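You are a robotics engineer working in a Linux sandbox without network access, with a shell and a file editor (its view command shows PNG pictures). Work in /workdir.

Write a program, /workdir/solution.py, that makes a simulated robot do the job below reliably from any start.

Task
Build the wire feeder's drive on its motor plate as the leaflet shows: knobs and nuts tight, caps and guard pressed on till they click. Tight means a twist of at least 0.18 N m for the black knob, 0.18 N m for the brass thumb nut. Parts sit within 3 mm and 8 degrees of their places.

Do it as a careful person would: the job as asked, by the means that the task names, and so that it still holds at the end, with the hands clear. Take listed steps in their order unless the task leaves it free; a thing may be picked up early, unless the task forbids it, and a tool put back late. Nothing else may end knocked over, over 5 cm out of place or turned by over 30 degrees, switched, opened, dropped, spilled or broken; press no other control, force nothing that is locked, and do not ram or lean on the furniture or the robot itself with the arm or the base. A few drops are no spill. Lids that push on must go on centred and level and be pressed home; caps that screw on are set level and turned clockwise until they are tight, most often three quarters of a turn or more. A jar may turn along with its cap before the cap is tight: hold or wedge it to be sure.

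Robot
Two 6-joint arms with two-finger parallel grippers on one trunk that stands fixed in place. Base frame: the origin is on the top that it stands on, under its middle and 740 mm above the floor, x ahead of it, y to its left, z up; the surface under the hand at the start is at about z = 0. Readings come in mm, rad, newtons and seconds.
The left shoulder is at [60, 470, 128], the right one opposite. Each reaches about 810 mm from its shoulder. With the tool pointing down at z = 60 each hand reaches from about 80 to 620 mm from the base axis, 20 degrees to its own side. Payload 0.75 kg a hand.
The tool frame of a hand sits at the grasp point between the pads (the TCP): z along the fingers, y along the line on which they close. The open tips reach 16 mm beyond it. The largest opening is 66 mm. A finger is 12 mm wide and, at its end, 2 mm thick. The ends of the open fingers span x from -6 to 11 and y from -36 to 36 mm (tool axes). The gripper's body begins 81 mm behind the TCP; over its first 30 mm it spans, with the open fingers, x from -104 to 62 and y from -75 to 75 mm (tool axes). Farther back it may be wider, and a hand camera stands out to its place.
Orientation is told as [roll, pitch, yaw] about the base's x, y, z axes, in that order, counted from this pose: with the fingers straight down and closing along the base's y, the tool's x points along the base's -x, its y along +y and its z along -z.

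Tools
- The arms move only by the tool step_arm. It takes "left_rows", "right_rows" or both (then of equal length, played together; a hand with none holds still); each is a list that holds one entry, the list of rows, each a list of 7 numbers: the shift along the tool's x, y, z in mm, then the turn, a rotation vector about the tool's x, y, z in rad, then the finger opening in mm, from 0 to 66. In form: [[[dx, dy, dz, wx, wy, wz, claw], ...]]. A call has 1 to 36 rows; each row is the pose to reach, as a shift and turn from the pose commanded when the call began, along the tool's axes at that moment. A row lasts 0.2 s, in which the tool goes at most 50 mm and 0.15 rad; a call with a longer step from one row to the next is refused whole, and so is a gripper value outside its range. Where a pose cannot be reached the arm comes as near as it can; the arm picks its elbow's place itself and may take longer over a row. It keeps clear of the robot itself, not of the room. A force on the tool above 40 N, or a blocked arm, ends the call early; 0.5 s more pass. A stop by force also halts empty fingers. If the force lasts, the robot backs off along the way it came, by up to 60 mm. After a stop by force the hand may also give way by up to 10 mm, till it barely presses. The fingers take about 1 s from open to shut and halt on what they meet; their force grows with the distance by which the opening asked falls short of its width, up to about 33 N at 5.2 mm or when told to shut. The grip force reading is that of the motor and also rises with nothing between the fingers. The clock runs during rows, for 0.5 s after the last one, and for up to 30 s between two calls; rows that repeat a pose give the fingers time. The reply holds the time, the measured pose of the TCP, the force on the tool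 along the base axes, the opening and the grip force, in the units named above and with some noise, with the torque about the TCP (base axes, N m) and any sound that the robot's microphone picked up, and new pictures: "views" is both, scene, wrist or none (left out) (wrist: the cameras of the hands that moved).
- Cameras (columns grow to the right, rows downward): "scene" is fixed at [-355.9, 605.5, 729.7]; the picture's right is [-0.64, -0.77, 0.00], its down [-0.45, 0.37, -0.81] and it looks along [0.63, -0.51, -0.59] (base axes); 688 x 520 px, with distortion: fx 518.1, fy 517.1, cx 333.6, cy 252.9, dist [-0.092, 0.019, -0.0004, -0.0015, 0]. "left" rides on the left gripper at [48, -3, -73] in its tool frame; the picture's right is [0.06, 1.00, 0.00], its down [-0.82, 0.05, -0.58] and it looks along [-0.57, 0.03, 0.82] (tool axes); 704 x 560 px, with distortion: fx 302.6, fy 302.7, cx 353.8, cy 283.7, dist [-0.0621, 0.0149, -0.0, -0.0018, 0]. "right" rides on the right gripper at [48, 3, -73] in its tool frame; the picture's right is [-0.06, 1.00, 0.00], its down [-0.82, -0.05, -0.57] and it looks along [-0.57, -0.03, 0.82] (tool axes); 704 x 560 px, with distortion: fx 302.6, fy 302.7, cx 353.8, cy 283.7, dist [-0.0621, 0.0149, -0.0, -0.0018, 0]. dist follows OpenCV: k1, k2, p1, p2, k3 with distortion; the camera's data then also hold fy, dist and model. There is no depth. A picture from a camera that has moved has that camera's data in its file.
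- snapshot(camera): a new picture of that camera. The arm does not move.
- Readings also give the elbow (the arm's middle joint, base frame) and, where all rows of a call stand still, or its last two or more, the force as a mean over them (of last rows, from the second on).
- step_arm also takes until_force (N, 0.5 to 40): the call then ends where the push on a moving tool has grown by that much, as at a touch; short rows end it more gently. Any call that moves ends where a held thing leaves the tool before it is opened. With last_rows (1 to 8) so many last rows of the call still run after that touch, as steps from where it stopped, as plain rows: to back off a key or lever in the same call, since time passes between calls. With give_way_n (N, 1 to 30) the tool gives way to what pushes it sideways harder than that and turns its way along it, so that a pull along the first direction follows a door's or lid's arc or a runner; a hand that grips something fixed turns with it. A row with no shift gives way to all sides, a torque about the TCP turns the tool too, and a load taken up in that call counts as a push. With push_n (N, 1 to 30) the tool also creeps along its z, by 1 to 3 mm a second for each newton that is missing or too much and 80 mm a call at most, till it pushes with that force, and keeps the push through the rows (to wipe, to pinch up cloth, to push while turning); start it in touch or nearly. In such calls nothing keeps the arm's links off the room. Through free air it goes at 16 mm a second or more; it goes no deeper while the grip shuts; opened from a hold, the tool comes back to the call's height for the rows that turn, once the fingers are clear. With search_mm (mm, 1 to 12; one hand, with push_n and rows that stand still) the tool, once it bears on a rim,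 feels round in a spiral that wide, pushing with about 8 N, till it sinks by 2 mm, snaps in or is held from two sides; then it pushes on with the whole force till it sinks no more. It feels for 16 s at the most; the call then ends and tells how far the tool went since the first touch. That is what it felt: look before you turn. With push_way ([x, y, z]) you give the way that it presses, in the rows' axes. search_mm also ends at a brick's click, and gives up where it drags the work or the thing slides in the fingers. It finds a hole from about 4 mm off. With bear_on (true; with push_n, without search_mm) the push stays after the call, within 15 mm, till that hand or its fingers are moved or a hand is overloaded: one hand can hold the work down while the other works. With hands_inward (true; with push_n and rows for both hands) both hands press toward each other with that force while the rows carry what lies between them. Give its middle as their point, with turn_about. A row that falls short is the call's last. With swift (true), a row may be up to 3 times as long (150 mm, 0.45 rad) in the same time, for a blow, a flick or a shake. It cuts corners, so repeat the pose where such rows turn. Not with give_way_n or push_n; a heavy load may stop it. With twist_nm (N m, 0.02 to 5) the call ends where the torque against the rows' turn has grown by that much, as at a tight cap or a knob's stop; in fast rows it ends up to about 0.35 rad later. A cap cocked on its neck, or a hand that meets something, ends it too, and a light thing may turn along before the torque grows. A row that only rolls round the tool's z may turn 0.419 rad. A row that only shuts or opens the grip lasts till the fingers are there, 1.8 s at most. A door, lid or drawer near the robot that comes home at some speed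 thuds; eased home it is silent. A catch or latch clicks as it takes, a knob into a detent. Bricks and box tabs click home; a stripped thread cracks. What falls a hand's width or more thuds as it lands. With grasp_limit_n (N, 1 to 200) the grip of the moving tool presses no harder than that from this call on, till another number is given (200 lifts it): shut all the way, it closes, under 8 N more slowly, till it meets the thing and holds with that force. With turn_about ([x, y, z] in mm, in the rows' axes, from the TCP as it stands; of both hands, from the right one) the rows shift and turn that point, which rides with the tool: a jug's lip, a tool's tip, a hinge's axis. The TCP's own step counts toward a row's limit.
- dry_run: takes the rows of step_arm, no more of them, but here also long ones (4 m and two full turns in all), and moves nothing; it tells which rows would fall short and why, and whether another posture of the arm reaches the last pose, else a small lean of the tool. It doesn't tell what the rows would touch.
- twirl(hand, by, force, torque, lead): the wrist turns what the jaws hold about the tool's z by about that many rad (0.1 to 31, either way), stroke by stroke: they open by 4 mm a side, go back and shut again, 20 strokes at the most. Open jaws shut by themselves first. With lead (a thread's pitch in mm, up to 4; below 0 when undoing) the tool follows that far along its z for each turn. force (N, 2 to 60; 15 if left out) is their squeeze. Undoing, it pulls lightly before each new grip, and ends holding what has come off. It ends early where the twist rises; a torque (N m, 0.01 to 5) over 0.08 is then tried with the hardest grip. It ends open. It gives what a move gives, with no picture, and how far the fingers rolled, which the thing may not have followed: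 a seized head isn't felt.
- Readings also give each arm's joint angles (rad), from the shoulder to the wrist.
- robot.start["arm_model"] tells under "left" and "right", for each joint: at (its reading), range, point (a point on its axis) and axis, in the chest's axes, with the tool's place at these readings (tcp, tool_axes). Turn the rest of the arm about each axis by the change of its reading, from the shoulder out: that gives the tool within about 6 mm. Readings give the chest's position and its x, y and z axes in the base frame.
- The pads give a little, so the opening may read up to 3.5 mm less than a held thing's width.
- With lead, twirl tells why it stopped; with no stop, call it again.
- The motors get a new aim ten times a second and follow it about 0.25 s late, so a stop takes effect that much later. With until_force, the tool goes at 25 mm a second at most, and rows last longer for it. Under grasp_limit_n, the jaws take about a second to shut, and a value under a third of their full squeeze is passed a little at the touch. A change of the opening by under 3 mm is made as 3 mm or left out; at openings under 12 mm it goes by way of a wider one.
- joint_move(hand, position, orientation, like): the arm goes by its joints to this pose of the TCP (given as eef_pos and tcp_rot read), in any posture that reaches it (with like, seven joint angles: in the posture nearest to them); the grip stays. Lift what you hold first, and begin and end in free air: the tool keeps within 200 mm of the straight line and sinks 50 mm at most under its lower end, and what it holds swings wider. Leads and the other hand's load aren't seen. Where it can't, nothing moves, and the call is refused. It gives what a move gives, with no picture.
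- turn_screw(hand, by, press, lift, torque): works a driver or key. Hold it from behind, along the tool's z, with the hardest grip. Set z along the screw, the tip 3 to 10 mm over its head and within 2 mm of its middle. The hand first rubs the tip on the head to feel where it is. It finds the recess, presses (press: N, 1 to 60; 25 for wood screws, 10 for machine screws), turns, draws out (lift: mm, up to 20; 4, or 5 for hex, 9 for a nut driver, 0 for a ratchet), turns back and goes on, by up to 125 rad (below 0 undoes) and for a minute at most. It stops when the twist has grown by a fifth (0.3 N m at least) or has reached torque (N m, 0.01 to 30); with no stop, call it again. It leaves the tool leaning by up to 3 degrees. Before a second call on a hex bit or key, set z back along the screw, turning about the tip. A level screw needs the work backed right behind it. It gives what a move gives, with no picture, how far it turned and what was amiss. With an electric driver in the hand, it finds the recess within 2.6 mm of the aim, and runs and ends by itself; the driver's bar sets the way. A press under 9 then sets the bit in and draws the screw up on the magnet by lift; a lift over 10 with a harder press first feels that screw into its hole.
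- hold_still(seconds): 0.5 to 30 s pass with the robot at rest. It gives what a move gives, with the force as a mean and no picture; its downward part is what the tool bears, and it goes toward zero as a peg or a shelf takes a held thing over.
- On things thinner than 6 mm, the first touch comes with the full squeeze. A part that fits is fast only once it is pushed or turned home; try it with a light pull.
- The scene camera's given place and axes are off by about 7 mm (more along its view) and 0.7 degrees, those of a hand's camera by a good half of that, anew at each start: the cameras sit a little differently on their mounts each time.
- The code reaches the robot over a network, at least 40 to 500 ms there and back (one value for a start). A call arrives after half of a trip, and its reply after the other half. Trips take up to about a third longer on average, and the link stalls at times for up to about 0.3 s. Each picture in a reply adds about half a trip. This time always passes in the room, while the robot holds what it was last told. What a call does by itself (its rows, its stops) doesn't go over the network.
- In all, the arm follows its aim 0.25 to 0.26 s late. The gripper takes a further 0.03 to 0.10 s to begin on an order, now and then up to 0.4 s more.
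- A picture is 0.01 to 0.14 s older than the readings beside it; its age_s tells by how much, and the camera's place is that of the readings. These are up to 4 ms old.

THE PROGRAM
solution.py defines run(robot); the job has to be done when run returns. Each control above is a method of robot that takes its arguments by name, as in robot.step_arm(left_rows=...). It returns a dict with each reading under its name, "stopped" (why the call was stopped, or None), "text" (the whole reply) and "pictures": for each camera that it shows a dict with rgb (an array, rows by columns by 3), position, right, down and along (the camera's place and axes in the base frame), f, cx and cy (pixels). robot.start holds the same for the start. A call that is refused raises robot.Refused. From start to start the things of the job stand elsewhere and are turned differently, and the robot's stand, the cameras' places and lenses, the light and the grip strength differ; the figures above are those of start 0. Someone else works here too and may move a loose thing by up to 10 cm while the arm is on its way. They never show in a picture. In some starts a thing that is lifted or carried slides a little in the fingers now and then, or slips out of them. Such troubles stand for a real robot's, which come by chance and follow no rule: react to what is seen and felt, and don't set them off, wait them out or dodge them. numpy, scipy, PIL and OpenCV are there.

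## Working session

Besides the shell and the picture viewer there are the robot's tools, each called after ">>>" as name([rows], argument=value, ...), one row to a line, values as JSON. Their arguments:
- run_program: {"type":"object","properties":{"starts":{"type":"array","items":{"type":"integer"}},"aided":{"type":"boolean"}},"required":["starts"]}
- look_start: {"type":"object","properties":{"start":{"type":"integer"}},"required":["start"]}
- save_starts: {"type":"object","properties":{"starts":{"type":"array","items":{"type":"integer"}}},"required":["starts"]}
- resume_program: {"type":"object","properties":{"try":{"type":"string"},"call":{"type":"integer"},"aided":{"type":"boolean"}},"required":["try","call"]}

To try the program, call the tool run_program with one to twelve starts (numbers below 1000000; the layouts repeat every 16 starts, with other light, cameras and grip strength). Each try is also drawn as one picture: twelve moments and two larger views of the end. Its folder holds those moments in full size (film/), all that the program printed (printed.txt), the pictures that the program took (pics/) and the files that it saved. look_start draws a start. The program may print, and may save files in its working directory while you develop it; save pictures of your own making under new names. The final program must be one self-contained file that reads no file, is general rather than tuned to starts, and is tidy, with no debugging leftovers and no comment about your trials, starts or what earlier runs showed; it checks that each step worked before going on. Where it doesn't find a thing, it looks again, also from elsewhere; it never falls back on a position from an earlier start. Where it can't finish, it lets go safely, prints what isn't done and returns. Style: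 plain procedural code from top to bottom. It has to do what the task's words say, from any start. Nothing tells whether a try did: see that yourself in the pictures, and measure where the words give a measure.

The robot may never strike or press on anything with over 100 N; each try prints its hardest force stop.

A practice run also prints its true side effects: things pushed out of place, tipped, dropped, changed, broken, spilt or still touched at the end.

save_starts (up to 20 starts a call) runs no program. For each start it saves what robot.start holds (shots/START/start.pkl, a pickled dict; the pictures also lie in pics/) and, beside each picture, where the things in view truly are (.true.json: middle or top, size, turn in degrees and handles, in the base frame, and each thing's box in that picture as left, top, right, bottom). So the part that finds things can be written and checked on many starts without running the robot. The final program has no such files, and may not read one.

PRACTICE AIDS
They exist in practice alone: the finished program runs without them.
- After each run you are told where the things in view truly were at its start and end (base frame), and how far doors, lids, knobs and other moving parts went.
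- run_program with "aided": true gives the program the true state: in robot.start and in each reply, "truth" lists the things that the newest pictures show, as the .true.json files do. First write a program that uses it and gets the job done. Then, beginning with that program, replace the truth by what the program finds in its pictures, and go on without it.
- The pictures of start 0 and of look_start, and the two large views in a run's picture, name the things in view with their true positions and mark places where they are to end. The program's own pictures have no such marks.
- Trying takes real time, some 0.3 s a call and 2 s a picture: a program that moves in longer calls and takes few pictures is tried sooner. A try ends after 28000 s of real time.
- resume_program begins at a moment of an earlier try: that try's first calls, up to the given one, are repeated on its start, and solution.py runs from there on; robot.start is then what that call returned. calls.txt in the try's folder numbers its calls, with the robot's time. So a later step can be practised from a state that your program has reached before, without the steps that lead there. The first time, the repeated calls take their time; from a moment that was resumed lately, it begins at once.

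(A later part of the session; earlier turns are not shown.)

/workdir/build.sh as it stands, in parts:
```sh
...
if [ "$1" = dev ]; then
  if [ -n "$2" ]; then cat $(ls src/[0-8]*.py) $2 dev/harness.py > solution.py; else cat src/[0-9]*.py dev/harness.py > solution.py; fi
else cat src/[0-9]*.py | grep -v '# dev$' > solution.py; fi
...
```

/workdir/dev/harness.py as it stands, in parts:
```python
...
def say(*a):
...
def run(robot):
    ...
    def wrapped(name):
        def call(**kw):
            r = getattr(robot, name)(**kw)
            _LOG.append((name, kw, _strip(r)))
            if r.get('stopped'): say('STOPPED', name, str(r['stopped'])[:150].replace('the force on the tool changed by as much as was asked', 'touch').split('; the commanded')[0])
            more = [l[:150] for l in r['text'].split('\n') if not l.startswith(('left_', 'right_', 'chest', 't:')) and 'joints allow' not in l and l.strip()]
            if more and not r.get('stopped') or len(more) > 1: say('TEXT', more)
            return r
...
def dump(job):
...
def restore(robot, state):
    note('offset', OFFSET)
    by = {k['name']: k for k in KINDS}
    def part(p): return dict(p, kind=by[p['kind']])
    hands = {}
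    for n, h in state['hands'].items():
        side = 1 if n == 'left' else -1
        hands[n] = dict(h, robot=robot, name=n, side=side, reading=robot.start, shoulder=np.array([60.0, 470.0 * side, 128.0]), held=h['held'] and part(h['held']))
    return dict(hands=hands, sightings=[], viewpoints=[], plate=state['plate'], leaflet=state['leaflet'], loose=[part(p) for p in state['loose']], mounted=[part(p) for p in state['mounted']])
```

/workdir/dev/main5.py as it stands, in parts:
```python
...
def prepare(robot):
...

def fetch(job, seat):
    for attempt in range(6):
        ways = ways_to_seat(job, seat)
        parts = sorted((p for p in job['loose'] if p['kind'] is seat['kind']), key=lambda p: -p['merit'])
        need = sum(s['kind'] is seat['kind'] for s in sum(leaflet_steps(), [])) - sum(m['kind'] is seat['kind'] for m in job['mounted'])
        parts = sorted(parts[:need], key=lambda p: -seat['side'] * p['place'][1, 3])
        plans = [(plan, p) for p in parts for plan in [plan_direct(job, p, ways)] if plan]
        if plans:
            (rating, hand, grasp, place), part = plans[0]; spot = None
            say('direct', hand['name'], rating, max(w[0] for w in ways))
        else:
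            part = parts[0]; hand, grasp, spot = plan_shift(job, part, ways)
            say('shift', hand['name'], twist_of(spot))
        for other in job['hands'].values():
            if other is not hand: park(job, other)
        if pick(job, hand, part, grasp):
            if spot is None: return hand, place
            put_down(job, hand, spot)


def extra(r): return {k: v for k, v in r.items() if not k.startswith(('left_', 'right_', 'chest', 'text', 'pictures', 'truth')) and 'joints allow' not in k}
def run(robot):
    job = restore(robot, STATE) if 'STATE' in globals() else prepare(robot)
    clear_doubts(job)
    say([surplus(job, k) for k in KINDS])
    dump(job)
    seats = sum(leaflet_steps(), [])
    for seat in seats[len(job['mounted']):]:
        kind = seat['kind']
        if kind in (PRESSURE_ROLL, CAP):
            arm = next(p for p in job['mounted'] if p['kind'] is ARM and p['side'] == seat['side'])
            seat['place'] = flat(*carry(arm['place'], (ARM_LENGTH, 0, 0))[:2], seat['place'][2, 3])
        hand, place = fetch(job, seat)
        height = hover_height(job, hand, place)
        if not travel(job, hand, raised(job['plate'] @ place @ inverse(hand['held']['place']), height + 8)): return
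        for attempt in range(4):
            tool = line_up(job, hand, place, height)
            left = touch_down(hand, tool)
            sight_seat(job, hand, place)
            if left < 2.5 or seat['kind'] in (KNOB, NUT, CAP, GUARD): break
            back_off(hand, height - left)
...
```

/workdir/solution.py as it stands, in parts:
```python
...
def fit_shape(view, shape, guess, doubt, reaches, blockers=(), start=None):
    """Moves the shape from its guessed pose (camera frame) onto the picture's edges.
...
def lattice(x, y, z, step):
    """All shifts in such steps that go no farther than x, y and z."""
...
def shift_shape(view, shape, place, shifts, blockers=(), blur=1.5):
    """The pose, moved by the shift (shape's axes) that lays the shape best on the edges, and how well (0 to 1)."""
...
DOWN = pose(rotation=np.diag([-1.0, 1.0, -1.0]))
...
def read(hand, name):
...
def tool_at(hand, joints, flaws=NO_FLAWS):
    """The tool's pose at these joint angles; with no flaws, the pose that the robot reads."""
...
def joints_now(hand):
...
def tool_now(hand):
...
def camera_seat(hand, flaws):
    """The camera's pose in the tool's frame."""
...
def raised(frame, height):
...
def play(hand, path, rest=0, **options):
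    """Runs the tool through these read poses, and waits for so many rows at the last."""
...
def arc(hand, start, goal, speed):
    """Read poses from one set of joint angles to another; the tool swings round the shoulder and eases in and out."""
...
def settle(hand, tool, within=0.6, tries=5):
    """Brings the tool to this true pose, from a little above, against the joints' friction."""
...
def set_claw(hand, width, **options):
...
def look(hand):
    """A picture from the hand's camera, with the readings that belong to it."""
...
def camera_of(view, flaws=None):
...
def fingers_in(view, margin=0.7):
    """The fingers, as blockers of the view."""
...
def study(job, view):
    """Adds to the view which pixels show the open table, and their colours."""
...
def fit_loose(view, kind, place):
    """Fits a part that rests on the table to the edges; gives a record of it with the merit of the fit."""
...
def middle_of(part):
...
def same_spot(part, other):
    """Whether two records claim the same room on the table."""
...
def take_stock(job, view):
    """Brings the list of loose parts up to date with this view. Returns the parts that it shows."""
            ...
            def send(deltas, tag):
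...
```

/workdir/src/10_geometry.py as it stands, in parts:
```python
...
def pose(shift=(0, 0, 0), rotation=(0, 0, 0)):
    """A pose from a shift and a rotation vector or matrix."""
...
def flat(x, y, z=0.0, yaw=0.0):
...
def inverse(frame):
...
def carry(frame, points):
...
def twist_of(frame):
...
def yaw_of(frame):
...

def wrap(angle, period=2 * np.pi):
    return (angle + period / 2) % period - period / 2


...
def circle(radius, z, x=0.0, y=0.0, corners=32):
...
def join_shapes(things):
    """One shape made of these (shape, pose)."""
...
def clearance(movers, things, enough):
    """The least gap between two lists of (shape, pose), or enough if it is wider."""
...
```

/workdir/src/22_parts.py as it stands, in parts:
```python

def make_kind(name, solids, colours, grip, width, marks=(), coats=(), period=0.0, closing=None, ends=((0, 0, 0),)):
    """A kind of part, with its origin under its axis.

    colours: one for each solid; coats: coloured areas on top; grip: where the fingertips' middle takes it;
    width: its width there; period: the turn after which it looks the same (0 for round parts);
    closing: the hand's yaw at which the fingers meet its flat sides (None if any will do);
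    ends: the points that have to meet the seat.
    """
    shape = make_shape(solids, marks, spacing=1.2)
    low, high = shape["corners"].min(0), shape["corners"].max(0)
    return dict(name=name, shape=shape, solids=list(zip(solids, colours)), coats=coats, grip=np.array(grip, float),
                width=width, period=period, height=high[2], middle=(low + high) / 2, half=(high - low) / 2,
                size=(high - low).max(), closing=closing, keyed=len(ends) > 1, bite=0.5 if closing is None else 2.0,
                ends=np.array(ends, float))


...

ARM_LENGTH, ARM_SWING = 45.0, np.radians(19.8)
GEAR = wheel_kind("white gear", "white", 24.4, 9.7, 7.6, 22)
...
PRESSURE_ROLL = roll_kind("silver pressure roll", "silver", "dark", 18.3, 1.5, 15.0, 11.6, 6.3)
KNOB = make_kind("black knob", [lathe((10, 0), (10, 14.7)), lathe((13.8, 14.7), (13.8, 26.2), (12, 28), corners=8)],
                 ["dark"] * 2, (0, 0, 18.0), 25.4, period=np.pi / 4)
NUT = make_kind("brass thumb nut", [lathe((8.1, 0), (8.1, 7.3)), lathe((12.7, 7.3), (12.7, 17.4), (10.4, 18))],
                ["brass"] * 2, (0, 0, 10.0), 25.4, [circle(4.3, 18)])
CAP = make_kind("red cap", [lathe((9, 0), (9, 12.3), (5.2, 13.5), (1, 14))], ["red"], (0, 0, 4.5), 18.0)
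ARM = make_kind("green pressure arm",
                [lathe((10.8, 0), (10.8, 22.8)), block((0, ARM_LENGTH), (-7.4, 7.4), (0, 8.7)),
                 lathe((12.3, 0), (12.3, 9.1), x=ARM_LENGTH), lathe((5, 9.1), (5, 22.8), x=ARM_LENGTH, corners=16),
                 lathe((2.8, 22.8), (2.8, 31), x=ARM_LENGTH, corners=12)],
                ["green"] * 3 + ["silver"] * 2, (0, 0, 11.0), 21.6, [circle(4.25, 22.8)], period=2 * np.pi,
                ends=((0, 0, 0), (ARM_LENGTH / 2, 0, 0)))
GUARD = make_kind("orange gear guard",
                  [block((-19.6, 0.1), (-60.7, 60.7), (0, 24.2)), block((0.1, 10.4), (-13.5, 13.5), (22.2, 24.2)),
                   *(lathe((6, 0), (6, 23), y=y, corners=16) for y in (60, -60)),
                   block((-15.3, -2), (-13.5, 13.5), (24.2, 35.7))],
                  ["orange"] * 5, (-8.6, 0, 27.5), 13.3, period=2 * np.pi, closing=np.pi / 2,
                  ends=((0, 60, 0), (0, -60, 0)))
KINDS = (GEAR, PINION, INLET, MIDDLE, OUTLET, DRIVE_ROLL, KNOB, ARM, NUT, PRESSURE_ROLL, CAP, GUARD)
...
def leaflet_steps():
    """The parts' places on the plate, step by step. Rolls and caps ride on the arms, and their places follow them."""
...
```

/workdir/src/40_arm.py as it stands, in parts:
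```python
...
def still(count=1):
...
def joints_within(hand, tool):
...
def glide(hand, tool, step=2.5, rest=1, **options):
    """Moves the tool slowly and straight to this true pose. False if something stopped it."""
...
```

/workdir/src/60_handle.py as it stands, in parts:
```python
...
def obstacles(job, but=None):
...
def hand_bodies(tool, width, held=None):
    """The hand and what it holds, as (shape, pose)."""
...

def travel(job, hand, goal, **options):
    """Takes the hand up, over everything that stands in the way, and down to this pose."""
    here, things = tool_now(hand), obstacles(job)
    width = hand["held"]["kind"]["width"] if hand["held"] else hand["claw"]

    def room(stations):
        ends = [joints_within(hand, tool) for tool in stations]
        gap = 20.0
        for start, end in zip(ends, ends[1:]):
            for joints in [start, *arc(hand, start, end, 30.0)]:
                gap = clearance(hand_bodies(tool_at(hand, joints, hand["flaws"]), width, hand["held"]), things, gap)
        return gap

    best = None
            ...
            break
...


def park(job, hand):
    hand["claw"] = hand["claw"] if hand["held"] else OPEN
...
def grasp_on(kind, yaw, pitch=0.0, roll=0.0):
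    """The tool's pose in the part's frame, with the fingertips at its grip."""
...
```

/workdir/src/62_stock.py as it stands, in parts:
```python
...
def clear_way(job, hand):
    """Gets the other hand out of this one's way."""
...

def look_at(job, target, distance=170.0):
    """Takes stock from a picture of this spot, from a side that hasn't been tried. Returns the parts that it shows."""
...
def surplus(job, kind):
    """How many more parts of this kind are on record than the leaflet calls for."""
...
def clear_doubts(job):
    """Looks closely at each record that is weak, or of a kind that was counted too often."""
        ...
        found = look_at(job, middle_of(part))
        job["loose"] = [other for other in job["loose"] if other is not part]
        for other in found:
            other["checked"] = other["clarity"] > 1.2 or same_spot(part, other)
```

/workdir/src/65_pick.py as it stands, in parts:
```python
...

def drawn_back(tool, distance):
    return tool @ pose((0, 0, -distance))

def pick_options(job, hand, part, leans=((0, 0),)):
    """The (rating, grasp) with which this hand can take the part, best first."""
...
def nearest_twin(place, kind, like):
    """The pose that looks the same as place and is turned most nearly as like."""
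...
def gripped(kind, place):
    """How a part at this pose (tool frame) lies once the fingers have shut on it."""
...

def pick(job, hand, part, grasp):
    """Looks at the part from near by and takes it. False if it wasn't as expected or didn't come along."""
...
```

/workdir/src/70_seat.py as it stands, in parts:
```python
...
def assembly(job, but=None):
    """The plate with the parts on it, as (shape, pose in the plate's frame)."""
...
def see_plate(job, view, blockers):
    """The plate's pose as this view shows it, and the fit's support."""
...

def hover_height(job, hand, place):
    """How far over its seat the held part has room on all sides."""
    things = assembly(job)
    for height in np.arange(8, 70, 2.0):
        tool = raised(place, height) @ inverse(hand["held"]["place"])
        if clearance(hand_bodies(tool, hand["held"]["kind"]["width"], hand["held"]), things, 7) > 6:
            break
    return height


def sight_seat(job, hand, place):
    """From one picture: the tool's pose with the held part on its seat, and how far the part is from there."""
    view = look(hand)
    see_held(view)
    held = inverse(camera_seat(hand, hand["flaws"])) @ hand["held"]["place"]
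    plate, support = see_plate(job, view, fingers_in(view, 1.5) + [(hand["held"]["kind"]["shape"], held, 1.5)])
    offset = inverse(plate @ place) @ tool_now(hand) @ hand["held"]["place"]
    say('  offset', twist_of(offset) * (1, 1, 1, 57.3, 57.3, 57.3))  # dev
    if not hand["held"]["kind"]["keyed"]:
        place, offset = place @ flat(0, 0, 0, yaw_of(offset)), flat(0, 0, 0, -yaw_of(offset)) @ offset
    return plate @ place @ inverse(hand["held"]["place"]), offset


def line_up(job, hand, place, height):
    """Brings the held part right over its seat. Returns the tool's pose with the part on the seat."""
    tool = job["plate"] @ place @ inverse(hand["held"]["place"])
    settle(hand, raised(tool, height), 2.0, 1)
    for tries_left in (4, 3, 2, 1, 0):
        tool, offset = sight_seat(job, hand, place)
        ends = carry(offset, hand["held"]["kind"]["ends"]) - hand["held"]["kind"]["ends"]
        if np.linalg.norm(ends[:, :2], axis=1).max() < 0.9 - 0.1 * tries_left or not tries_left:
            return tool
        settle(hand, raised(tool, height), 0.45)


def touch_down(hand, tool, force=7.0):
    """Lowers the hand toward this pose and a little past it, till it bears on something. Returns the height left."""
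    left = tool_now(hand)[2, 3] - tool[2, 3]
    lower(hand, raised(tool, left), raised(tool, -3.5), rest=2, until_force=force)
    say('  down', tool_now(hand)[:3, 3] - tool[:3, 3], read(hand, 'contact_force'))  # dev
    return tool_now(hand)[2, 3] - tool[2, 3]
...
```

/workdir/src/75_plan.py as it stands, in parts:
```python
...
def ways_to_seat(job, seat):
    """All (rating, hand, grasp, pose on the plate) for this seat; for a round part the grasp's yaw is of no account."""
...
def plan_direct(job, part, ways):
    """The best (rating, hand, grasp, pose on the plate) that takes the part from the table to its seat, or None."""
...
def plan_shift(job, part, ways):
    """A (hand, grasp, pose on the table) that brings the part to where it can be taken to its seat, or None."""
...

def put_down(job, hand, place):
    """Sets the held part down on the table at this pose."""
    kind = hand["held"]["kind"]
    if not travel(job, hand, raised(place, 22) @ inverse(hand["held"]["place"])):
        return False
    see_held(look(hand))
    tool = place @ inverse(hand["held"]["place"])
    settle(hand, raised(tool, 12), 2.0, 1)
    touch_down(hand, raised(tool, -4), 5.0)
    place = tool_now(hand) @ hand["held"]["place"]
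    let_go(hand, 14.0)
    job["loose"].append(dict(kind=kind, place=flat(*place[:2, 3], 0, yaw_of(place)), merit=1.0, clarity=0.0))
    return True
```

```bash
cd /workdir && python3 - <<'E'
s=open('src/65_pick.py').read()
a=s.index('def drawn_back'); b=s.index('def pick_options')
s=s[:a]+s[b:]
a=s.index('def pick(job')
s=s[:a]+'''def holding(hand):
    """Whether the part is still between the fingers; if not, it is struck from the hand."""
    if hand["held"] and read(hand, "width") < hand["held"]["kind"]["width"] - 5:
        say('LOST', hand['held']['kind']['name'], tool_now(hand)[:3, 3])  # dev
        hand["lost_at"], hand["held"] = tool_now(hand)[:3, 3], None
    return hand["held"] is not None


def widest_opening(kind, tool, things):
    """An opening round the part that keeps the fingers off its neighbours."""
    return next((kind["width"] + spare for spare in (18, 14, 10)
                 if clearance(hand_bodies(tool, kind["width"] + spare), things, 5) > 4), kind["width"] + 7)


def close_on(job, hand, kind, place, grasp):
    """Lowers the open fingers round the part, checks by eye that they stand right, and shuts them."""
    tool = place @ grasp
    above = drawn_back(tool, kind["height"] - kind["grip"][2] + 8)
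    if not (glide(hand, above, 10.0) and settle(hand, above, 2.0, 2) and glide(hand, tool, 5.0, until_force=10.0)):
        return False
    for _ in range(4):
        seen = fit_loose(study(job, look(hand)), kind, place)
        place = seen["place"]
        miss = (inverse(tool_now(hand)) @ place @ grasp)[:3, 3]
        say('  at grip', miss, seen['merit'], seen['support'])  # dev
        if seen["merit"] < 0.3:
            return False
        if (np.abs(miss) < (2.0, 3.0, 2.6)).all():
            width = set_claw(hand, 0, grasp_limit_n=200)
            say('  width', width, kind['width'])  # dev
            if abs(width + 1.5 - kind["width"]) < 3.5:
                hand["held"] = dict(kind=kind, place=gripped(kind, inverse(tool_now(hand)) @ place))
            return hand["held"] is not None
        if not settle(hand, levelled(place) @ grasp, 1.2, 3):
            break
    return False


def pick(job, hand, part, grasp):
    """Looks at the part from near by and takes it. False if it wasn't as expected or the fingers missed it."""
    kind, tool = part["kind"], part["place"] @ grasp
    hand["claw"] = opening = widest_opening(kind, tool, obstacles(job, but=part))
    above = drawn_back(tool, kind["height"] - kind["grip"][2] + 45)
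    if not travel(job, hand, above, rest=1):
        return False
    part["clarity"] = 0.0
    again = [other for other in take_stock(job, look(hand)) if other["kind"] is kind and same_spot(part, other)]
    say('pick', kind['name'], hand['name'], middle_of(part), [(middle_of(p), round(p['merit'], 2)) for p in again])  # dev
    strike(job, part)
    if not again:
        return False
    place = levelled(nearest_twin(again[0]["place"], kind, part["place"]))
    if kind["keyed"] and abs(yaw_of(inverse(part["place"]) @ place)) > 0.3:
        return False
    if clearance(hand_bodies(place @ grasp, opening), obstacles(job, but=again[0]), 1) < -2:
        return False
    if close_on(job, hand, kind, place, grasp):
        strike(job, again[0])
        return True
    set_claw(hand, opening)
    back_off(hand, 40)
    return False


def see_held(view):
    """Fits the held part in the picture and notes how it lies in the hand. Returns the fit's support."""
    hand, tips = view["hand"], pose((0, 0, 16))
    held, blockers = hand["held"], fingers_in(view)
    shape = join_shapes([(held["kind"]["shape"], inverse(tips) @ held["place"])])
    guess = inverse(camera_seat(hand, hand["flaws"])) @ tips
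    doubt = [1.0, 0.25, 1.0, 0.008, 0.03, 0.03 if held["kind"]["period"] else 0.004]
    slid, _ = max((shift_shape(view, shape, guess @ pose(rotation=(0, pitch, 0)), lattice(6, 0, 9, 0.75), blockers)
                   for pitch in np.arange(-0.4, 0.41, 0.08)), key=lambda found: found[1])
    fits = [fit_shape(view, shape, start, doubt, (3, 2, 1.5, 1.5), blockers) for start in (guess, slid)]
    place, support, _ = fits[int(fits[1][1] > fits[0][1] + 0.08)]
    say('  held', *[(twist_of(inverse(guess) @ f[0]) * (1, 1, 1, 57.3, 57.3, 57.3)).round(1).tolist() + [round(f[1], 2)] for f in fits], 'SLID' * int(fits[1][1] > fits[0][1] + 0.08))  # dev
    held["place"] = tips @ inverse(guess) @ place @ inverse(tips) @ held["place"]
    return support
'''
open('src/65_pick.py','w').write(s)

s=open('src/10_geometry.py').read()
s=s.replace('''def wrap(angle''','''def levelled(frame):
    return flat(*frame[:3, 3], yaw_of(frame))


def wrap(angle''')
open('src/10_geometry.py','w').write(s)

s=open('src/60_handle.py').read()
a=s.index('def travel'); b=s.index('def park')
s=s[:a]+'''def travel(job, hand, goal, rest=0):
    """Takes the hand up, over everything that stands in the way, and down to this pose."""
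    here, things = tool_now(hand), obstacles(job)
    width = hand["held"]["kind"]["width"] if hand["held"] else hand["claw"]

    def legs(stations, speed):
        ends = [joints_within(hand, tool) for tool in stations]
        return [arc(hand, start, end, speed) for start, end in zip(ends, ends[1:]) if np.abs(end - start).max() > 0.002]

    def room(stations):
        gap = 20.0
        for joints in sum(legs(stations, 30.0), [joints_within(hand, stations[0])]):
            gap = clearance(hand_bodies(tool_at(hand, joints, hand["flaws"]), width, hand["held"]), things, gap)
        return gap

    best = None
    for height in np.arange(max(85, min(here[2, 3], goal[2, 3])), 330, 15):
        start, end = (raised(tool, max(0, height - tool[2, 3])) for tool in (here, goal))
        detour = pose((290, 270 * hand["side"], height), end[:3, :3])
        for stations in ([start, end], [start, detour, end]):
            gap = room(stations)
            if best is None or gap > best[0] + 0.5:
                best = gap, stations
        if best[0] > 19:
            break
    return play(hand, [joints for leg in legs([here, *best[1], goal], 42.0) for joints in leg + leg[-1:]], rest)


def back_off(hand, distance):
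    return glide(hand, drawn_back(tool_now(hand), distance), 7.0, rest=0)


'''+s[b:]
open('src/60_handle.py','w').write(s)

s=open('src/62_stock.py').read()
s=s.replace('''def look_at(''','''def strike(job, part):
    job["loose"] = [other for other in job["loose"] if other is not part]


def look_at(''')
s=s.replace('''        job["loose"] = [other for other in job["loose"] if other is not part]
        for other in found:''','''        strike(job, part)
        for other in found:''')
open('src/62_stock.py','w').write(s)

s=open('src/70_seat.py').read()
a=s.index('def hover_height')
s=s[:a]+'''def hover_height(job, hand, place):
    """How far over its seat the held part has room on all sides."""
    things, held = assembly(job), hand["held"]
    for height in np.arange(6, 70, 2.0):
        tool = raised(place, height) @ inverse(held["place"])
        if clearance(hand_bodies(tool, held["kind"]["width"], held), things, 4) > 3.5:
            break
    return height + 3


def sight_seat(job, hand, place):
    """From one picture: the tool's pose with the held part on its seat, and how far the part is from there."""
    view, held = look(hand), hand["held"]
    see_held(view)
    seen = inverse(camera_seat(hand, hand["flaws"])) @ held["place"]
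    plate, _ = see_plate(job, view, fingers_in(view, 1.5) + [(held["kind"]["shape"], seen, 1.5)])
    offset = inverse(plate @ place) @ tool_now(hand) @ held["place"]
    say('  offset', twist_of(offset) * (1, 1, 1, 57.3, 57.3, 57.3))  # dev
    if not held["kind"]["keyed"]:
        place, offset = place @ flat(0, 0, 0, yaw_of(offset)), flat(0, 0, 0, -yaw_of(offset)) @ offset
    return plate @ place @ inverse(held["place"]), offset


def touch_down(hand, tool, force=7.0):
    """Lowers the hand straight to this pose's height and a little past it, till it bears on something."""
    here = tool_now(hand)
    glide(hand, raised(here, tool[2, 3] - here[2, 3] - 4), 3.0, rest=2, until_force=force)
    say('  down', tool_now(hand)[:3, 3] - tool[:3, 3], read(hand, 'contact_force'))  # dev
    return tool_now(hand)[2, 3] - tool[2, 3]


def insert(job, hand, place):
    """Brings the held part onto its seat, as far as it goes without turning or pressing. Returns the tool's pose
    with the part all the way home, or None."""
    held = hand["held"]
    kind, height = held["kind"], hover_height(job, hand, place)
    tool = job["plate"] @ place @ inverse(held["place"])
    if not (travel(job, hand, raised(tool, height + 14)) and glide(hand, raised(tool, height + 2), 5.0)):
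        return None
    for _ in range(4):
        tool, _ = sight_seat(job, hand, place)
        if not (settle(hand, raised(tool, height), 0.55, 6, carry(held["place"], kind["ends"])) and holding(hand)):
            return None
        say('  lined', tool_now(hand)[:3, 3] - tool[:3, 3])  # dev
        if touch_down(hand, tool) > kind["start"] + 1.2 and holding(hand):
            send(hand, still(3), push_n=10.0, search_mm=3.0)
            say('  felt', tool_now(hand)[:3, 3] - tool[:3, 3], read(hand, 'contact_force'))  # dev
        if not holding(hand):
            return None
        tool, offset = sight_seat(job, hand, place)
        misses = carry(offset, kind["ends"]) - kind["ends"]
        if misses[:, 2].max() < kind["start"] + 2.0 and np.abs(misses[:, :2]).max() < 2.2:
            return tool
        if not glide(hand, raised(tool_now(hand), height + 4 - offset[2, 3]), 5.0):
            return None
    return None


def let_go(job, hand):
    """Opens the fingers as far as there is room, and draws them back."""
    kind, hand["held"] = hand["held"]["kind"], None
    set_claw(hand, widest_opening(kind, tool_now(hand), obstacles(job)))
    back_off(hand, 40)


def inspect(job, hand, part):
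    """Looks at a part on the plate. Returns its pose in the plate's frame and the fit's support."""
    view, kind = look(hand), part["kind"]
    others = dict(job, mounted=[other for other in job["mounted"] if other is not part])
    back = inverse(camera_of(view))
    plate, _ = see_plate(others, view, fingers_in(view, 1.5) + [(kind["shape"], back @ job["plate"] @ part["place"], 3.0)])
    blockers = fingers_in(view, 1.5) + [(join_shapes(assembly(others)), back @ plate, -0.7)]
    guess = back @ plate @ part["place"]
    yaws = np.arange(0, kind["period"], 0.15) if kind["period"] and not kind["keyed"] else [0]
    doubt, fits = [0.4, 0.4, 1.0, 0.02, 0.02, 0.05 if kind["period"] else 0.001], []
    for heights in (lattice(0, 0, 1, 0.5), lattice(0, 0, 12, 0.5) + (0, 0, 13)):
        start, _ = max((shift_shape(view, kind["shape"], guess @ flat(0, 0, 0, yaw), heights, blockers) for yaw in yaws),
                       key=lambda found: found[1])
        fits.append(fit_shape(view, kind["shape"], start, doubt, (4, 3, 2, 1.5, 1.5), blockers))
    place, support, _ = fits[int(fits[1][1] > fits[0][1] + 0.08)]
    say('  inspect', kind['name'], *[(twist_of(inverse(guess) @ f[0]) * (1, 1, 1, 57.3, 57.3, 57.3)).round(1).tolist() + [round(f[1], 2)] for f in fits])  # dev
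    return inverse(back @ plate) @ place, support
'''
open('src/70_seat.py','w').write(s)

open('src/72_fasten.py','w').write('''

# ---------------------------------------------------------------- screwing on and pressing home

LEAD = 1.25 / (2 * np.pi)
ROLL_END = 2.8
TIGHT = 0.3


def roll(hand, angle, step, **options):
    """Sets the claw, then rolls the wrist (clockwise above 0). Returns whether it ran through, and how far it rolled."""
    before = joints_now(hand)[5]
    angles = np.linspace(0, angle, 2 + int(abs(angle) / step))
    free = send(hand, np.outer(angles, (0, 0, 0, 0, 0, 1)), **options)
    say('  roll', angle, joints_now(hand)[5] - before, tool_now(hand)[:3, 3], read(hand, 'width'), read(hand, 'moment'), read(hand, 'contact_force'))  # dev
    return free, joints_now(hand)[5] - before


def new_grip(hand, kind, place):
    """Opens, rolls the wrist back, and brings the fingers to their grip on the part at this pose."""
    hand["claw"] = kind["width"] + 12
    roll(hand, -ROLL_END - joints_now(hand)[5], 0.41)
    yaw = yaw_of(inverse(place) @ tool_now(hand) @ DOWN)
    settle(hand, place @ grasp_on(kind, yaw), 1.5, 3)
    hand["claw"] = 0.0


def screw_on(hand, tool):
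    """Turns the held part, which stands on its thread, till it is tight; tool is the pose with the part home."""
    kind, home = hand["held"]["kind"], tool @ hand["held"]["place"]
    left = tool_now(hand)[2, 3] - tool[2, 3]
    start = dict(push_n=4.0)
    for _ in range(14):
        free, turned = roll(hand, ROLL_END - joints_now(hand)[5], 0.41, twist_nm=0.12, grasp_limit_n=15, **start)
        start = {}
        left -= LEAD * turned
        if not holding(hand):
            return False
        if not free or left < -2:
            if ROLL_END - joints_now(hand)[5] < 1.5:
                new_grip(hand, kind, raised(home, max(left, 0)))
            free, turned = roll(hand, 1.4, 0.07, twist_nm=TIGHT, grasp_limit_n=200)
            left -= LEAD * turned
            if not free:
                return "twist" in hand["reading"]["stopped"] or "torque" in hand["reading"]["stopped"]
        new_grip(hand, kind, raised(home, max(left, 0)))
    return False


def press_home(hand, tool):
    """Presses the held part down till it clicks."""
    hand["heard"] = ""
    for force in (24.0, 30.0):
        send(hand, still(10), push_n=force)
        say('  press', tool_now(hand)[:3, 3] - tool[:3, 3], read(hand, 'contact_force'), hand['heard'])  # dev
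        if "snap" in hand["heard"]:
            return True
    return False
''')

s=open('src/22_parts.py').read()
s=s.replace('''period=0.0, closing=None, ends=((0, 0, 0),)):''','''period=0.0, closing=None, ends=((0, 0, 0),),
              start=0.0):''')
s=s.replace('''    ends: the points that have to meet the seat.''','''    ends: the points that have to meet the seat; start: how far over its seat it rests till it is turned or pressed.''')
s=s.replace("ends=np.array(ends, float))","ends=np.array(ends, float), start=start)")
s=s.replace('''25.4, period=np.pi / 4)''','''25.4, period=np.pi / 4, start=8.0)''')
s=s.replace('''[circle(4.3, 18)])''','''[circle(4.3, 18)], start=9.0)''')
s=s.replace('''(0, 0, 4.5), 18.0)''','''(0, 0, 4.5), 18.0, start=1.0)''')
s=s.replace('''ends=((0, 60, 0), (0, -60, 0)))''','''ends=((0, 60, 0), (0, -60, 0)), start=1.5)''')
s=s.replace("np.radians(19.8)","np.radians(19.6)")
open('src/22_parts.py','w').write(s)

s=open('src/75_plan.py').read()
a=s.index('def put_down')
s=s[:a]+'''def put_down(job, hand, place):
    """Sets the held part down on the table at this pose."""
    held = hand["held"]
    if not travel(job, hand, raised(place, 22) @ inverse(held["place"])):
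        return False
    see_held(look(hand))
    tool = place @ inverse(held["place"])
    if not settle(hand, raised(tool, 14), 3.0, 2):
        return False
    touch_down(hand, raised(tool, -5), 5.0)
    if not holding(hand):
        return False
    place = tool_now(hand) @ held["place"]
    let_go(job, hand)
    job["loose"].append(dict(kind=held["kind"], place=flat(*place[:2, 3], 0, yaw_of(place)), merit=1.0, clarity=0.0))
    return True
'''
open('src/75_plan.py','w').write(s)

s=open('dev/main5.py').read()
a=s.index('def fetch')
s=s[:a]+'''def fetch(job, seat):
    kind = seat['kind']
    for attempt in range(10):
        if not any(p['kind'] is kind for p in job['loose']):
            spots = [h.pop('lost_at') * (1, 1, 0) for h in job['hands'].values() if 'lost_at' in h] or [job['last']]
            look_at(job, spots[0], 260); job['last'] = spots[0]
            if attempt > 3: return None, None
            continue
        ways = ways_to_seat(job, seat)
        parts = sorted((p for p in job['loose'] if p['kind'] is kind), key=lambda p: -p['merit'])
        parts = sorted(parts[:len(parts) - max(0, surplus(job, kind))], key=lambda p: -seat['side'] * p['place'][1, 3])
        plans = [(plan, p) for p in parts for plan in [plan_direct(job, p, ways)] if plan]
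        if plans:
            (rating, hand, grasp, place), part = plans[0]; spot = None
            say('direct', hand['name'], rating, max(w[0] for w in ways))
        else:
            part = parts[0]; hand, grasp, spot = plan_shift(job, part, ways)
            say('shift', hand['name'], twist_of(spot))
        clear_way(job, hand); job['last'] = middle_of(part)
        if pick(job, hand, part, grasp):
            if spot is None: return hand, place
            put_down(job, hand, spot); holding(hand)
    return None, None


def run(robot):
    job = restore(robot, STATE) if 'STATE' in globals() else prepare(robot)
    clear_doubts(job)
    say([surplus(job, k) for k in KINDS])
    dump(job)
    seats = sum(leaflet_steps(), [])
    for seat in seats[len(job['mounted']):]:
        kind = seat['kind']
        if kind in (PRESSURE_ROLL, CAP):
            arm = next(p for p in job['mounted'] if p['kind'] is ARM and p['side'] == seat['side'])
            seat['place'] = flat(*carry(arm['place'], (ARM_LENGTH, 0, 0))[:2], seat['place'][2, 3])
        for attempt in range(3):
            hand, place = fetch(job, seat)
            if hand is None: return print('no part', kind['name'])
            tool = insert(job, hand, place)
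            if holding(hand): break
        if tool is None: return print('not inserted', kind['name'])
        if kind in (KNOB, NUT): say('tight', screw_on(hand, tool))
        if kind in (CAP, GUARD): say('pressed', press_home(hand, tool))
        let_go(job, hand)
        part = dict(seat); job['mounted'].append(part)
        seen, support = inspect(job, hand, part)
        if kind['period']: part['place'] = flat(*seat['place'][:3, 3], yaw_of(seen))
        if kind is NUT:
            arm = next(p for p in job['mounted'] if p['kind'] is ARM and p['side'] == seat['side'])
            seen, support = inspect(job, hand, arm); arm['place'] = flat(*arm['place'][:3, 3], yaw_of(seen))
        dump(job)
    for hand in job['hands'].values(): park(job, hand)
'''
open('dev/main5.py','w').write(s)
s=open('dev/harness.py').read()
s=s.replace("reading=robot.start, shoulder","reading=robot.start, backed=np.zeros(6), heard='', shoulder")
s=s.replace("if more and not r.get('stopped') or len(more) > 1: say('TEXT', more)","more = [l for l in more if l[:100] != str(r.get('stopped'))[:100]]\n            if more: say('TEXT', more)")
s=s.replace("l[:150] for l","l[:250] for l")
open('dev/harness.py','w').write(s)
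E
grep -n "lower(\|line_up\|play(" src/*.py | grep -v "^src/40"; ./build.sh dev dev/main5.py; python3 -m pyflakes solution.py 2>/dev/null | head
```

```text
src/60_handle.py:40:    return play(hand, [joints for leg in legs([here, *best[1], goal], 42.0) for joints in leg + leg[-1:]], rest)
```

>>> run_program(starts=[2], aided=true)

```text
start 2: the program ran to its end; ended at 830 s after 314 calls; force stops 0; side effects: wd knob0 is still touched; picture: runs/019_start2/film.png
truly, at the start (base frame, mm): brass pinion middle [99.0, 285.0, 10.0], turned -57.0 degrees; blue inlet guide middle [360.0, 262.0, 14.0], turned 98.0 degrees; black middle guide middle [433.0, -440.0, 14.0], turned -135.0 degrees; brass outlet guide middle [403.0, -167.0, 14.0], turned -155.0 degrees; white gear middle [251.0, 71.0, 11.0], turned 134.0 degrees; yellow drive roll middle [260.0, 141.0, 6.0], turned -82.0 degrees; green pressure arm middle [466.0, -92.0, 16.0], turned 38.0 degrees; silver pressure roll middle [406.0, 130.0, 6.0], turned 93.0 degrees; white gear middle [221.0, -490.0, 11.0], turned 77.0 degrees; yellow drive roll middle [130.0, -78.0, 6.0], turned -129.0 degrees; green pressure arm middle [163.0, -329.0, 16.0], turned -133.0 degrees; silver pressure roll middle [401.0, -294.0, 6.0], turned -105.0 degrees; black knob middle [500.0, 150.0, 14.0], turned 179.0 degrees; red cap middle [353.0, 35.0, 7.0], turned 71.0 degrees; brass thumb nut middle [253.0, 206.0, 9.0], turned 161.0 degrees; black knob middle [151.0, -188.0, 14.0], turned -62.0 degrees
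truly, at the end (base frame, mm): brass pinion middle [238.0, -100.0, 60.0], turned -36.0 degrees; blue inlet guide middle [275.0, -29.0, 64.0], turned -90.0 degrees; black middle guide middle [275.0, -100.0, 64.0], turned -90.0 degrees; brass outlet guide middle [275.0, -171.0, 64.0], turned 90.0 degrees; white gear middle [257.0, -68.0, 61.0], turned 129.0 degrees; yellow drive roll middle [257.0, -131.0, 66.0], turned -102.0 degrees; green pressure arm middle [466.0, -92.0, 16.0], turned 38.0 degrees; silver pressure roll middle [406.0, 130.0, 6.0], turned 93.0 degrees; white gear middle [257.0, -132.0, 61.0], turned 146.0 degrees; yellow drive roll middle [257.0, -69.0, 66.0], turned -119.0 degrees; green pressure arm middle [163.0, -329.0, 16.0], turned -133.0 degrees; silver pressure roll middle [401.0, -294.0, 6.0], turned -105.0 degrees; black knob middle [237.0, -55.0, 109.0], turned 174.0 degrees; brass thumb nut middle [253.0, 206.0, 9.0], turned 161.0 degrees; black knob middle [256.0, -68.0, 93.0], turned -101.0 degrees; red cap middle [474.0, 4.0, 7.0], turned 152.0 degrees
not inserted black knob
cpu 80
```

```bash
cd /workdir; grep -v "plate \[" runs/019_start2/said.txt | sed 's/STOPPED step_arm stopped in/STOP/; s/( *\|) *//g' | cut -c1-200 | grep -v "held \[.*\] $" | tail -n +3
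```

```text
[61] [263.65 -99.55  50.     0.     0.     0.  ] [2, 1, 1, 2, 1, 2, 2, 2, 2, 2, 2, 1]
[63] look_at right [372.28 -80.23  13.72] []
[66] look_at left [401.41 128.01   5.64] ['silver pressure roll', [402.0, 131.0], 0.61]
[68] look_at left [353.85 263.42  13.62] ['blue inlet guide', [355.0, 263.0], 0.55]
[68] [0, 0, 0, 0, 0, 0, 0, 0, 0, 0, 0, 0]
[68] direct right 0.73 0.49
[71] pick white gear right [247.02  70.14  10.09] [[246.42,  72.48,  12.77], 0.67]
[76]   at grip [ 0.56 -0.07  3.19] 0.55 0.4
[80]   at grip [-0.36  0.84  1.43] 0.55 0.38
[81]   width 14.8 15.2
[84]   offset [-0.86  0.51 41.27 -0.22  0.27  0.16]
[87]   lined [-0.58  0.38 40.19]
[88] STOP row 6 right hand: touch
[88]   down [-0.38 -0.89 27.56] [-0.4, -1.0, -1.2]
[89] TEXT ['the right tool went since the first touch: [-0.9, 0.0, -0.4]']
[89]   felt [-0.75 -0.07 -0.83] [0.4, -7.2, 10.3]
[90]   offset [-0.43  0.33 -0.37  0.01 -0.55 -0.71]
[93]   inspect white gear [-0.1, 0.1, -0.4, -1.0, -0.7, -0.0, 0.39] [-0.3, 0.0, 0.4, -0.9, -0.7, -0.0, 0.39]
[93] direct right 0.82 0.5
[95] pick white gear right [ 220.   -489.64   10.13] [[ 220.34, -489.45,   10.43], 0.69]
[98]   at grip [0.41 1.56 1.07] 0.59 0.39
[99]   width 14.8 15.2
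[102]   offset [-0.64  2.75 42.09 -0.19 -0.64 -0.18]
[104]   lined [ 0.11 -0.77 41.48]
[105] STOP row 17 right hand: touch
[105]   down [-0.1  -0.08  0.56] [-0.9, -1.0, 1.3]
[106]   offset [ 0.39 -0.02  0.07  0.25 -0.93  0.11]
[109]   inspect white gear [0.0, 0.1, 0.3, -1.0, -0.3, 0.0, 0.35] [0.0, 0.1, 0.9, -0.9, -0.4, -0.0, 0.36]
[109] shift left [140.   0.   0.   0.   0.   0.]
[112] pick brass pinion left [ 93.18 285.88   9.83] [[ 94.58, 284.39,   9.8 ], 0.8]
[115]   at grip [-1.74 -0.48 -0.49] 0.76 0.63
[116]   width 14.8 14.2
[120] STOP row 7 left hand: touch
[120]   down [ 0.13 -0.56  5.75] [-0.1, 0.2, -0.1]
[122] direct right -0.7 -1.2
[125] pick brass pinion right [140.18  -0.41  10.  ] [[139.7 ,   0.16,  10.43], 0.83]
[128]   at grip [ 0.66  1.23 -0.58] 0.77 0.49
[129]   width 14.5 14.2
[132]   offset [-0.27  1.48 28.02  0.55 -0.24  0.15]
[134]   lined [ 0.23 -0.26 27.23]
[135] STOP row 12 right hand: touch
[135]   down [-0.05 -0.3   0.7 ] [-0.7, -0.7, 0.9]
[136]   offset [ 0.23 -0.44  1.02  0.08  0.03  0.37]
[139]   inspect brass pinion [0.1, -0.1, 0.5, 0.1, 0.3, 0.0, 0.53] [0.1, -0.2, 1.2, 0.4, 0.3, -0.0, 0.53]
[139] direct right 0.8 0.42
[141] pick black middle guide right [ 428.16 -440.16   13.43] [[ 432.33, -437.25,   13.45], 0.92]
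[144]   at grip [ 0.59  0.84 -1.04] 0.97 0.74
[145]   width 12.8 13.6
[148]   offset [-1.6   0.52 18.43  0.11 -0.05 -0.03]
[154]   lined [-0.17  1.18 16.65]
[155] STOP row 9 right hand: touch
[155]   down [ 0.37  1.44 -0.56] [-1.7, -0.3, 1.4]
[156]   offset [ 1.5  -0.07 -1.05  0.84 -0.54 -0.11]
[159]   inspect black middle guide [0.1, -0.0, 1.0, -0.1, 0.1, -0.1, 0.67] [-0.0, -0.0, 1.3, -0.1, -0.0, -0.1, 0.67]
[159] direct left 0.51 0.43
[162] pick blue inlet guide left [354.92 262.61  13.09] [[354.39, 264.12,  12.77], 0.73]
[166]   at grip [-0.16 -0.11  0.2 ] 0.77 0.68
[167]   width 12.8 13.6
[171]   offset [-0.56  2.39 12.29  0.36 -0.44 -0.2 ]
[173]   lined [-0.15  0.55 12.62]
[174] STOP row 8 left hand: touch
[174]   down [-0.12 -1.27 -0.59] [-1.2, 1.7, 1.1]
[175]   offset [ 0.89  0.09 -0.53  0.77 -0.2   0.22]
[178]   inspect blue inlet guide [0.3, -0.0, 0.8, 0.2, 0.3, 0.3, 0.58] [0.2, -0.0, 1.5, 0.2, -0.0, 0.2, 0.57]
[178] direct right 0.52 0.41
[181] pick brass outlet guide right [ 397.15 -169.88   13.48] [[ 400.99, -165.  ,   12.1 ], 0.79]
[185]   at grip [0.89 1.23 0.84] 0.84 0.68
[186]   width 13.0 13.6
[189]   offset [ 1.49 -1.2  15.06 -0.11 -0.07 -0.39]
[193]   lined [-0.48  0.59 14.27]
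[194] STOP row 7 right hand: touch
[194]   down [-0.18 -1.61  3.24] [-1.2, -0.7, -1.6]
[195] TEXT ['the right tool went since the first touch: [-1.2, -0.1, 0.0]']
[195]   felt [-0.83 -0.76 -1.73] [2.6, -7.6, 10.4]
[196]   offset [-0.87  0.08 -1.85 -0.77  0.64 -2.29]
[199]   inspect brass outlet guide [-0.1, 0.3, -1.0, -0.4, -0.3, 1.2, 0.51] [0.1, 0.1, -0.4, -1.0, -0.4, 1.3, 0.54]
[199] direct right 0.73 0.23
[202] pick yellow drive roll right [126.65 -73.73   5.72] [[126.49, -78.81,   6.95], 1.0]
[205]   at grip [ 0.41 -0.26 -0.5 ] 0.95 0.83
[206]   width 35.9 37.0
[209]   offset [-0.39  1.4  32.88 -0.35  0.05  0.31]
[215]   lined [ 0.84  0.53 29.86]
[216] STOP row 13 right hand: touch
[216]   down [-0.42 -0.99  0.71] [-1.0, -0.1, -1.4]
[217]   offset [-0.14 -0.89  0.1   0.3  -0.28  0.03]
[220]   inspect yellow drive roll [-0.0, -0.7, 0.1, 1.0, -0.3, 0.0, 0.8] [-0.0, -0.8, 0.4, 0.8, -0.3, -0.0, 0.81]
[220] shift left [140.   -20.     0.     0.     0.    -0.52]
[223] pick yellow drive roll left [255.84 139.72   6.53] [[255.65, 141.89,   6.67], 0.96]
[226]   at grip [-1.39  0.11  1.18] 0.83 0.83
[227]   width 36.1 37.0
[232] STOP row 8 left hand: touch
[232]   down [-1.29  1.    5.57] [0.4, 1.4, -0.1]
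[234] direct right 0.72 0.22
[237] pick yellow drive roll right [138.76 -18.86   6.  ] [[138.01, -18.85,   7.2 ], 0.95]
[242]   at grip [0.31 0.11 1.12] 0.94 0.81
[243]   width 35.7 37.0
[246]   offset [-0.1  -1.52 32.59 -1.08 -0.12  0.48]
[252]   lined [ 0.8   1.64 31.26]
[253] STOP row 10 right hand: touch
[253]   down [ 0.89  1.39 10.74] [0.7, 1.0, -1.7]
[254] STOP row 3 right hand: it sank and bears again, or is held from two sides
[254] TEXT ['the right tool went since the first touch: [-0.3, -0.5, -10.0]']
[254]   felt [0.2  1.3  0.24] [-1.0, -1.4, 2.1]
[255]   offset [-0.07  0.97  0.46 -0.72  0.22 -0.24]
[258]   inspect yellow drive roll [0.3, 0.8, 1.0, -0.5, 0.0, -0.0, 0.73] [0.3, 0.7, 1.3, -0.5, 0.0, 0.0, 0.72]
[258] direct right 0.98 0.49
[260] pick black knob right [ 147.87 -189.8    14.24] [[ 147.95, -189.36,   15.87], 1.12]
[263]   at grip [1.18 0.05 1.28] 1.07 0.77
[264]   width 26.1 25.4
[267]   offset [ 0.18 -0.21 22.32  0.84 -0.53  0.09]
[268]   lined [-0.23 -0.31 18.65]
[269] STOP row 6 right hand: touch
[269]   down [-1.2  -1.5   9.12] [-0.2, -0.4, -1.2]
[270]   held [0.0, 0.1, 0.0, -0.0, 1.1, -0.1, 0.52] [-0.0, -0.0, -0.0, 0.2, 10.1, 0.4, 0.63] SLID
[270]   offset [-2.09 -5.55  9.91 -9.87  3.32 -0.23]
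[272]   held [-0.2, 0.1, 0.2, -0.0, -0.8, -0.0, 0.46] [0.3, 0.1, -0.4, -0.0, -12.2, 0.0, 0.67] SLID
[272]   offset [-1.08 -0.77 29.31  2.28 -0.62 -0.19]
[276]   lined [-0.37 -0.26 19.33]
[277] STOP row 6 right hand: touch
[277]   down [-0.42 -0.24 12.13] [-0.5, -0.4, -1.5]
[278] TEXT ['the right tool went since the first touch: [-1.9, -2.8, -1.4]']
[278]   felt [-1.91 -2.86  8.62] [6.3, 4.9, 8.2]
[279]   offset [-1.77 -4.45  8.77 -3.12  0.99 -0.68]
[281]   held [-0.2, -0.0, -0.3, 0.0, -0.0, -0.3, 0.15] [-4.0, -0.1, 3.9, 0.0, 4.0, -0.1, 0.53] SLID
[281]   offset [-1.87 -5.04  9.76 -7.79  2.52 -0.25]
[283] STOP row 5 right hand: the held thing left the tool
[283] LOST black knob [240.14 -64.44 151.72]
[283] shift left [120.   -20.     0.     0.     0.     0.52]
[286] pick black knob left [496.05 150.84  12.91] [[495.  , 151.61,  16.16], 0.93]
[291]   at grip [ 1.73 -0.38  4.1 ] 0.99 0.83
[294]   at grip [0.64 0.45 0.01] 1.01 0.85
[295]   width 25.9 25.4
[300] STOP row 7 left hand: touch
[300]   down [-0.44  0.78  6.8 ] [-0.1, 1.1, 0.2]
[302] direct right 0.98 0.49
[305] pick black knob right [119.6  -19.02  14.  ] [[118.92, -20.16,  16.71], 1.18]
[308]   at grip [ 0.07 -0.52 -0.39] 1.02 0.73
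[309]   width 24.8 25.4
[312]   offset [-19.27  13.3   30.91   3.12  -0.61   2.71]
[314] STOP row 3 right hand: the arm was blocked
[314] TEXT ['stops so far: 1']
```

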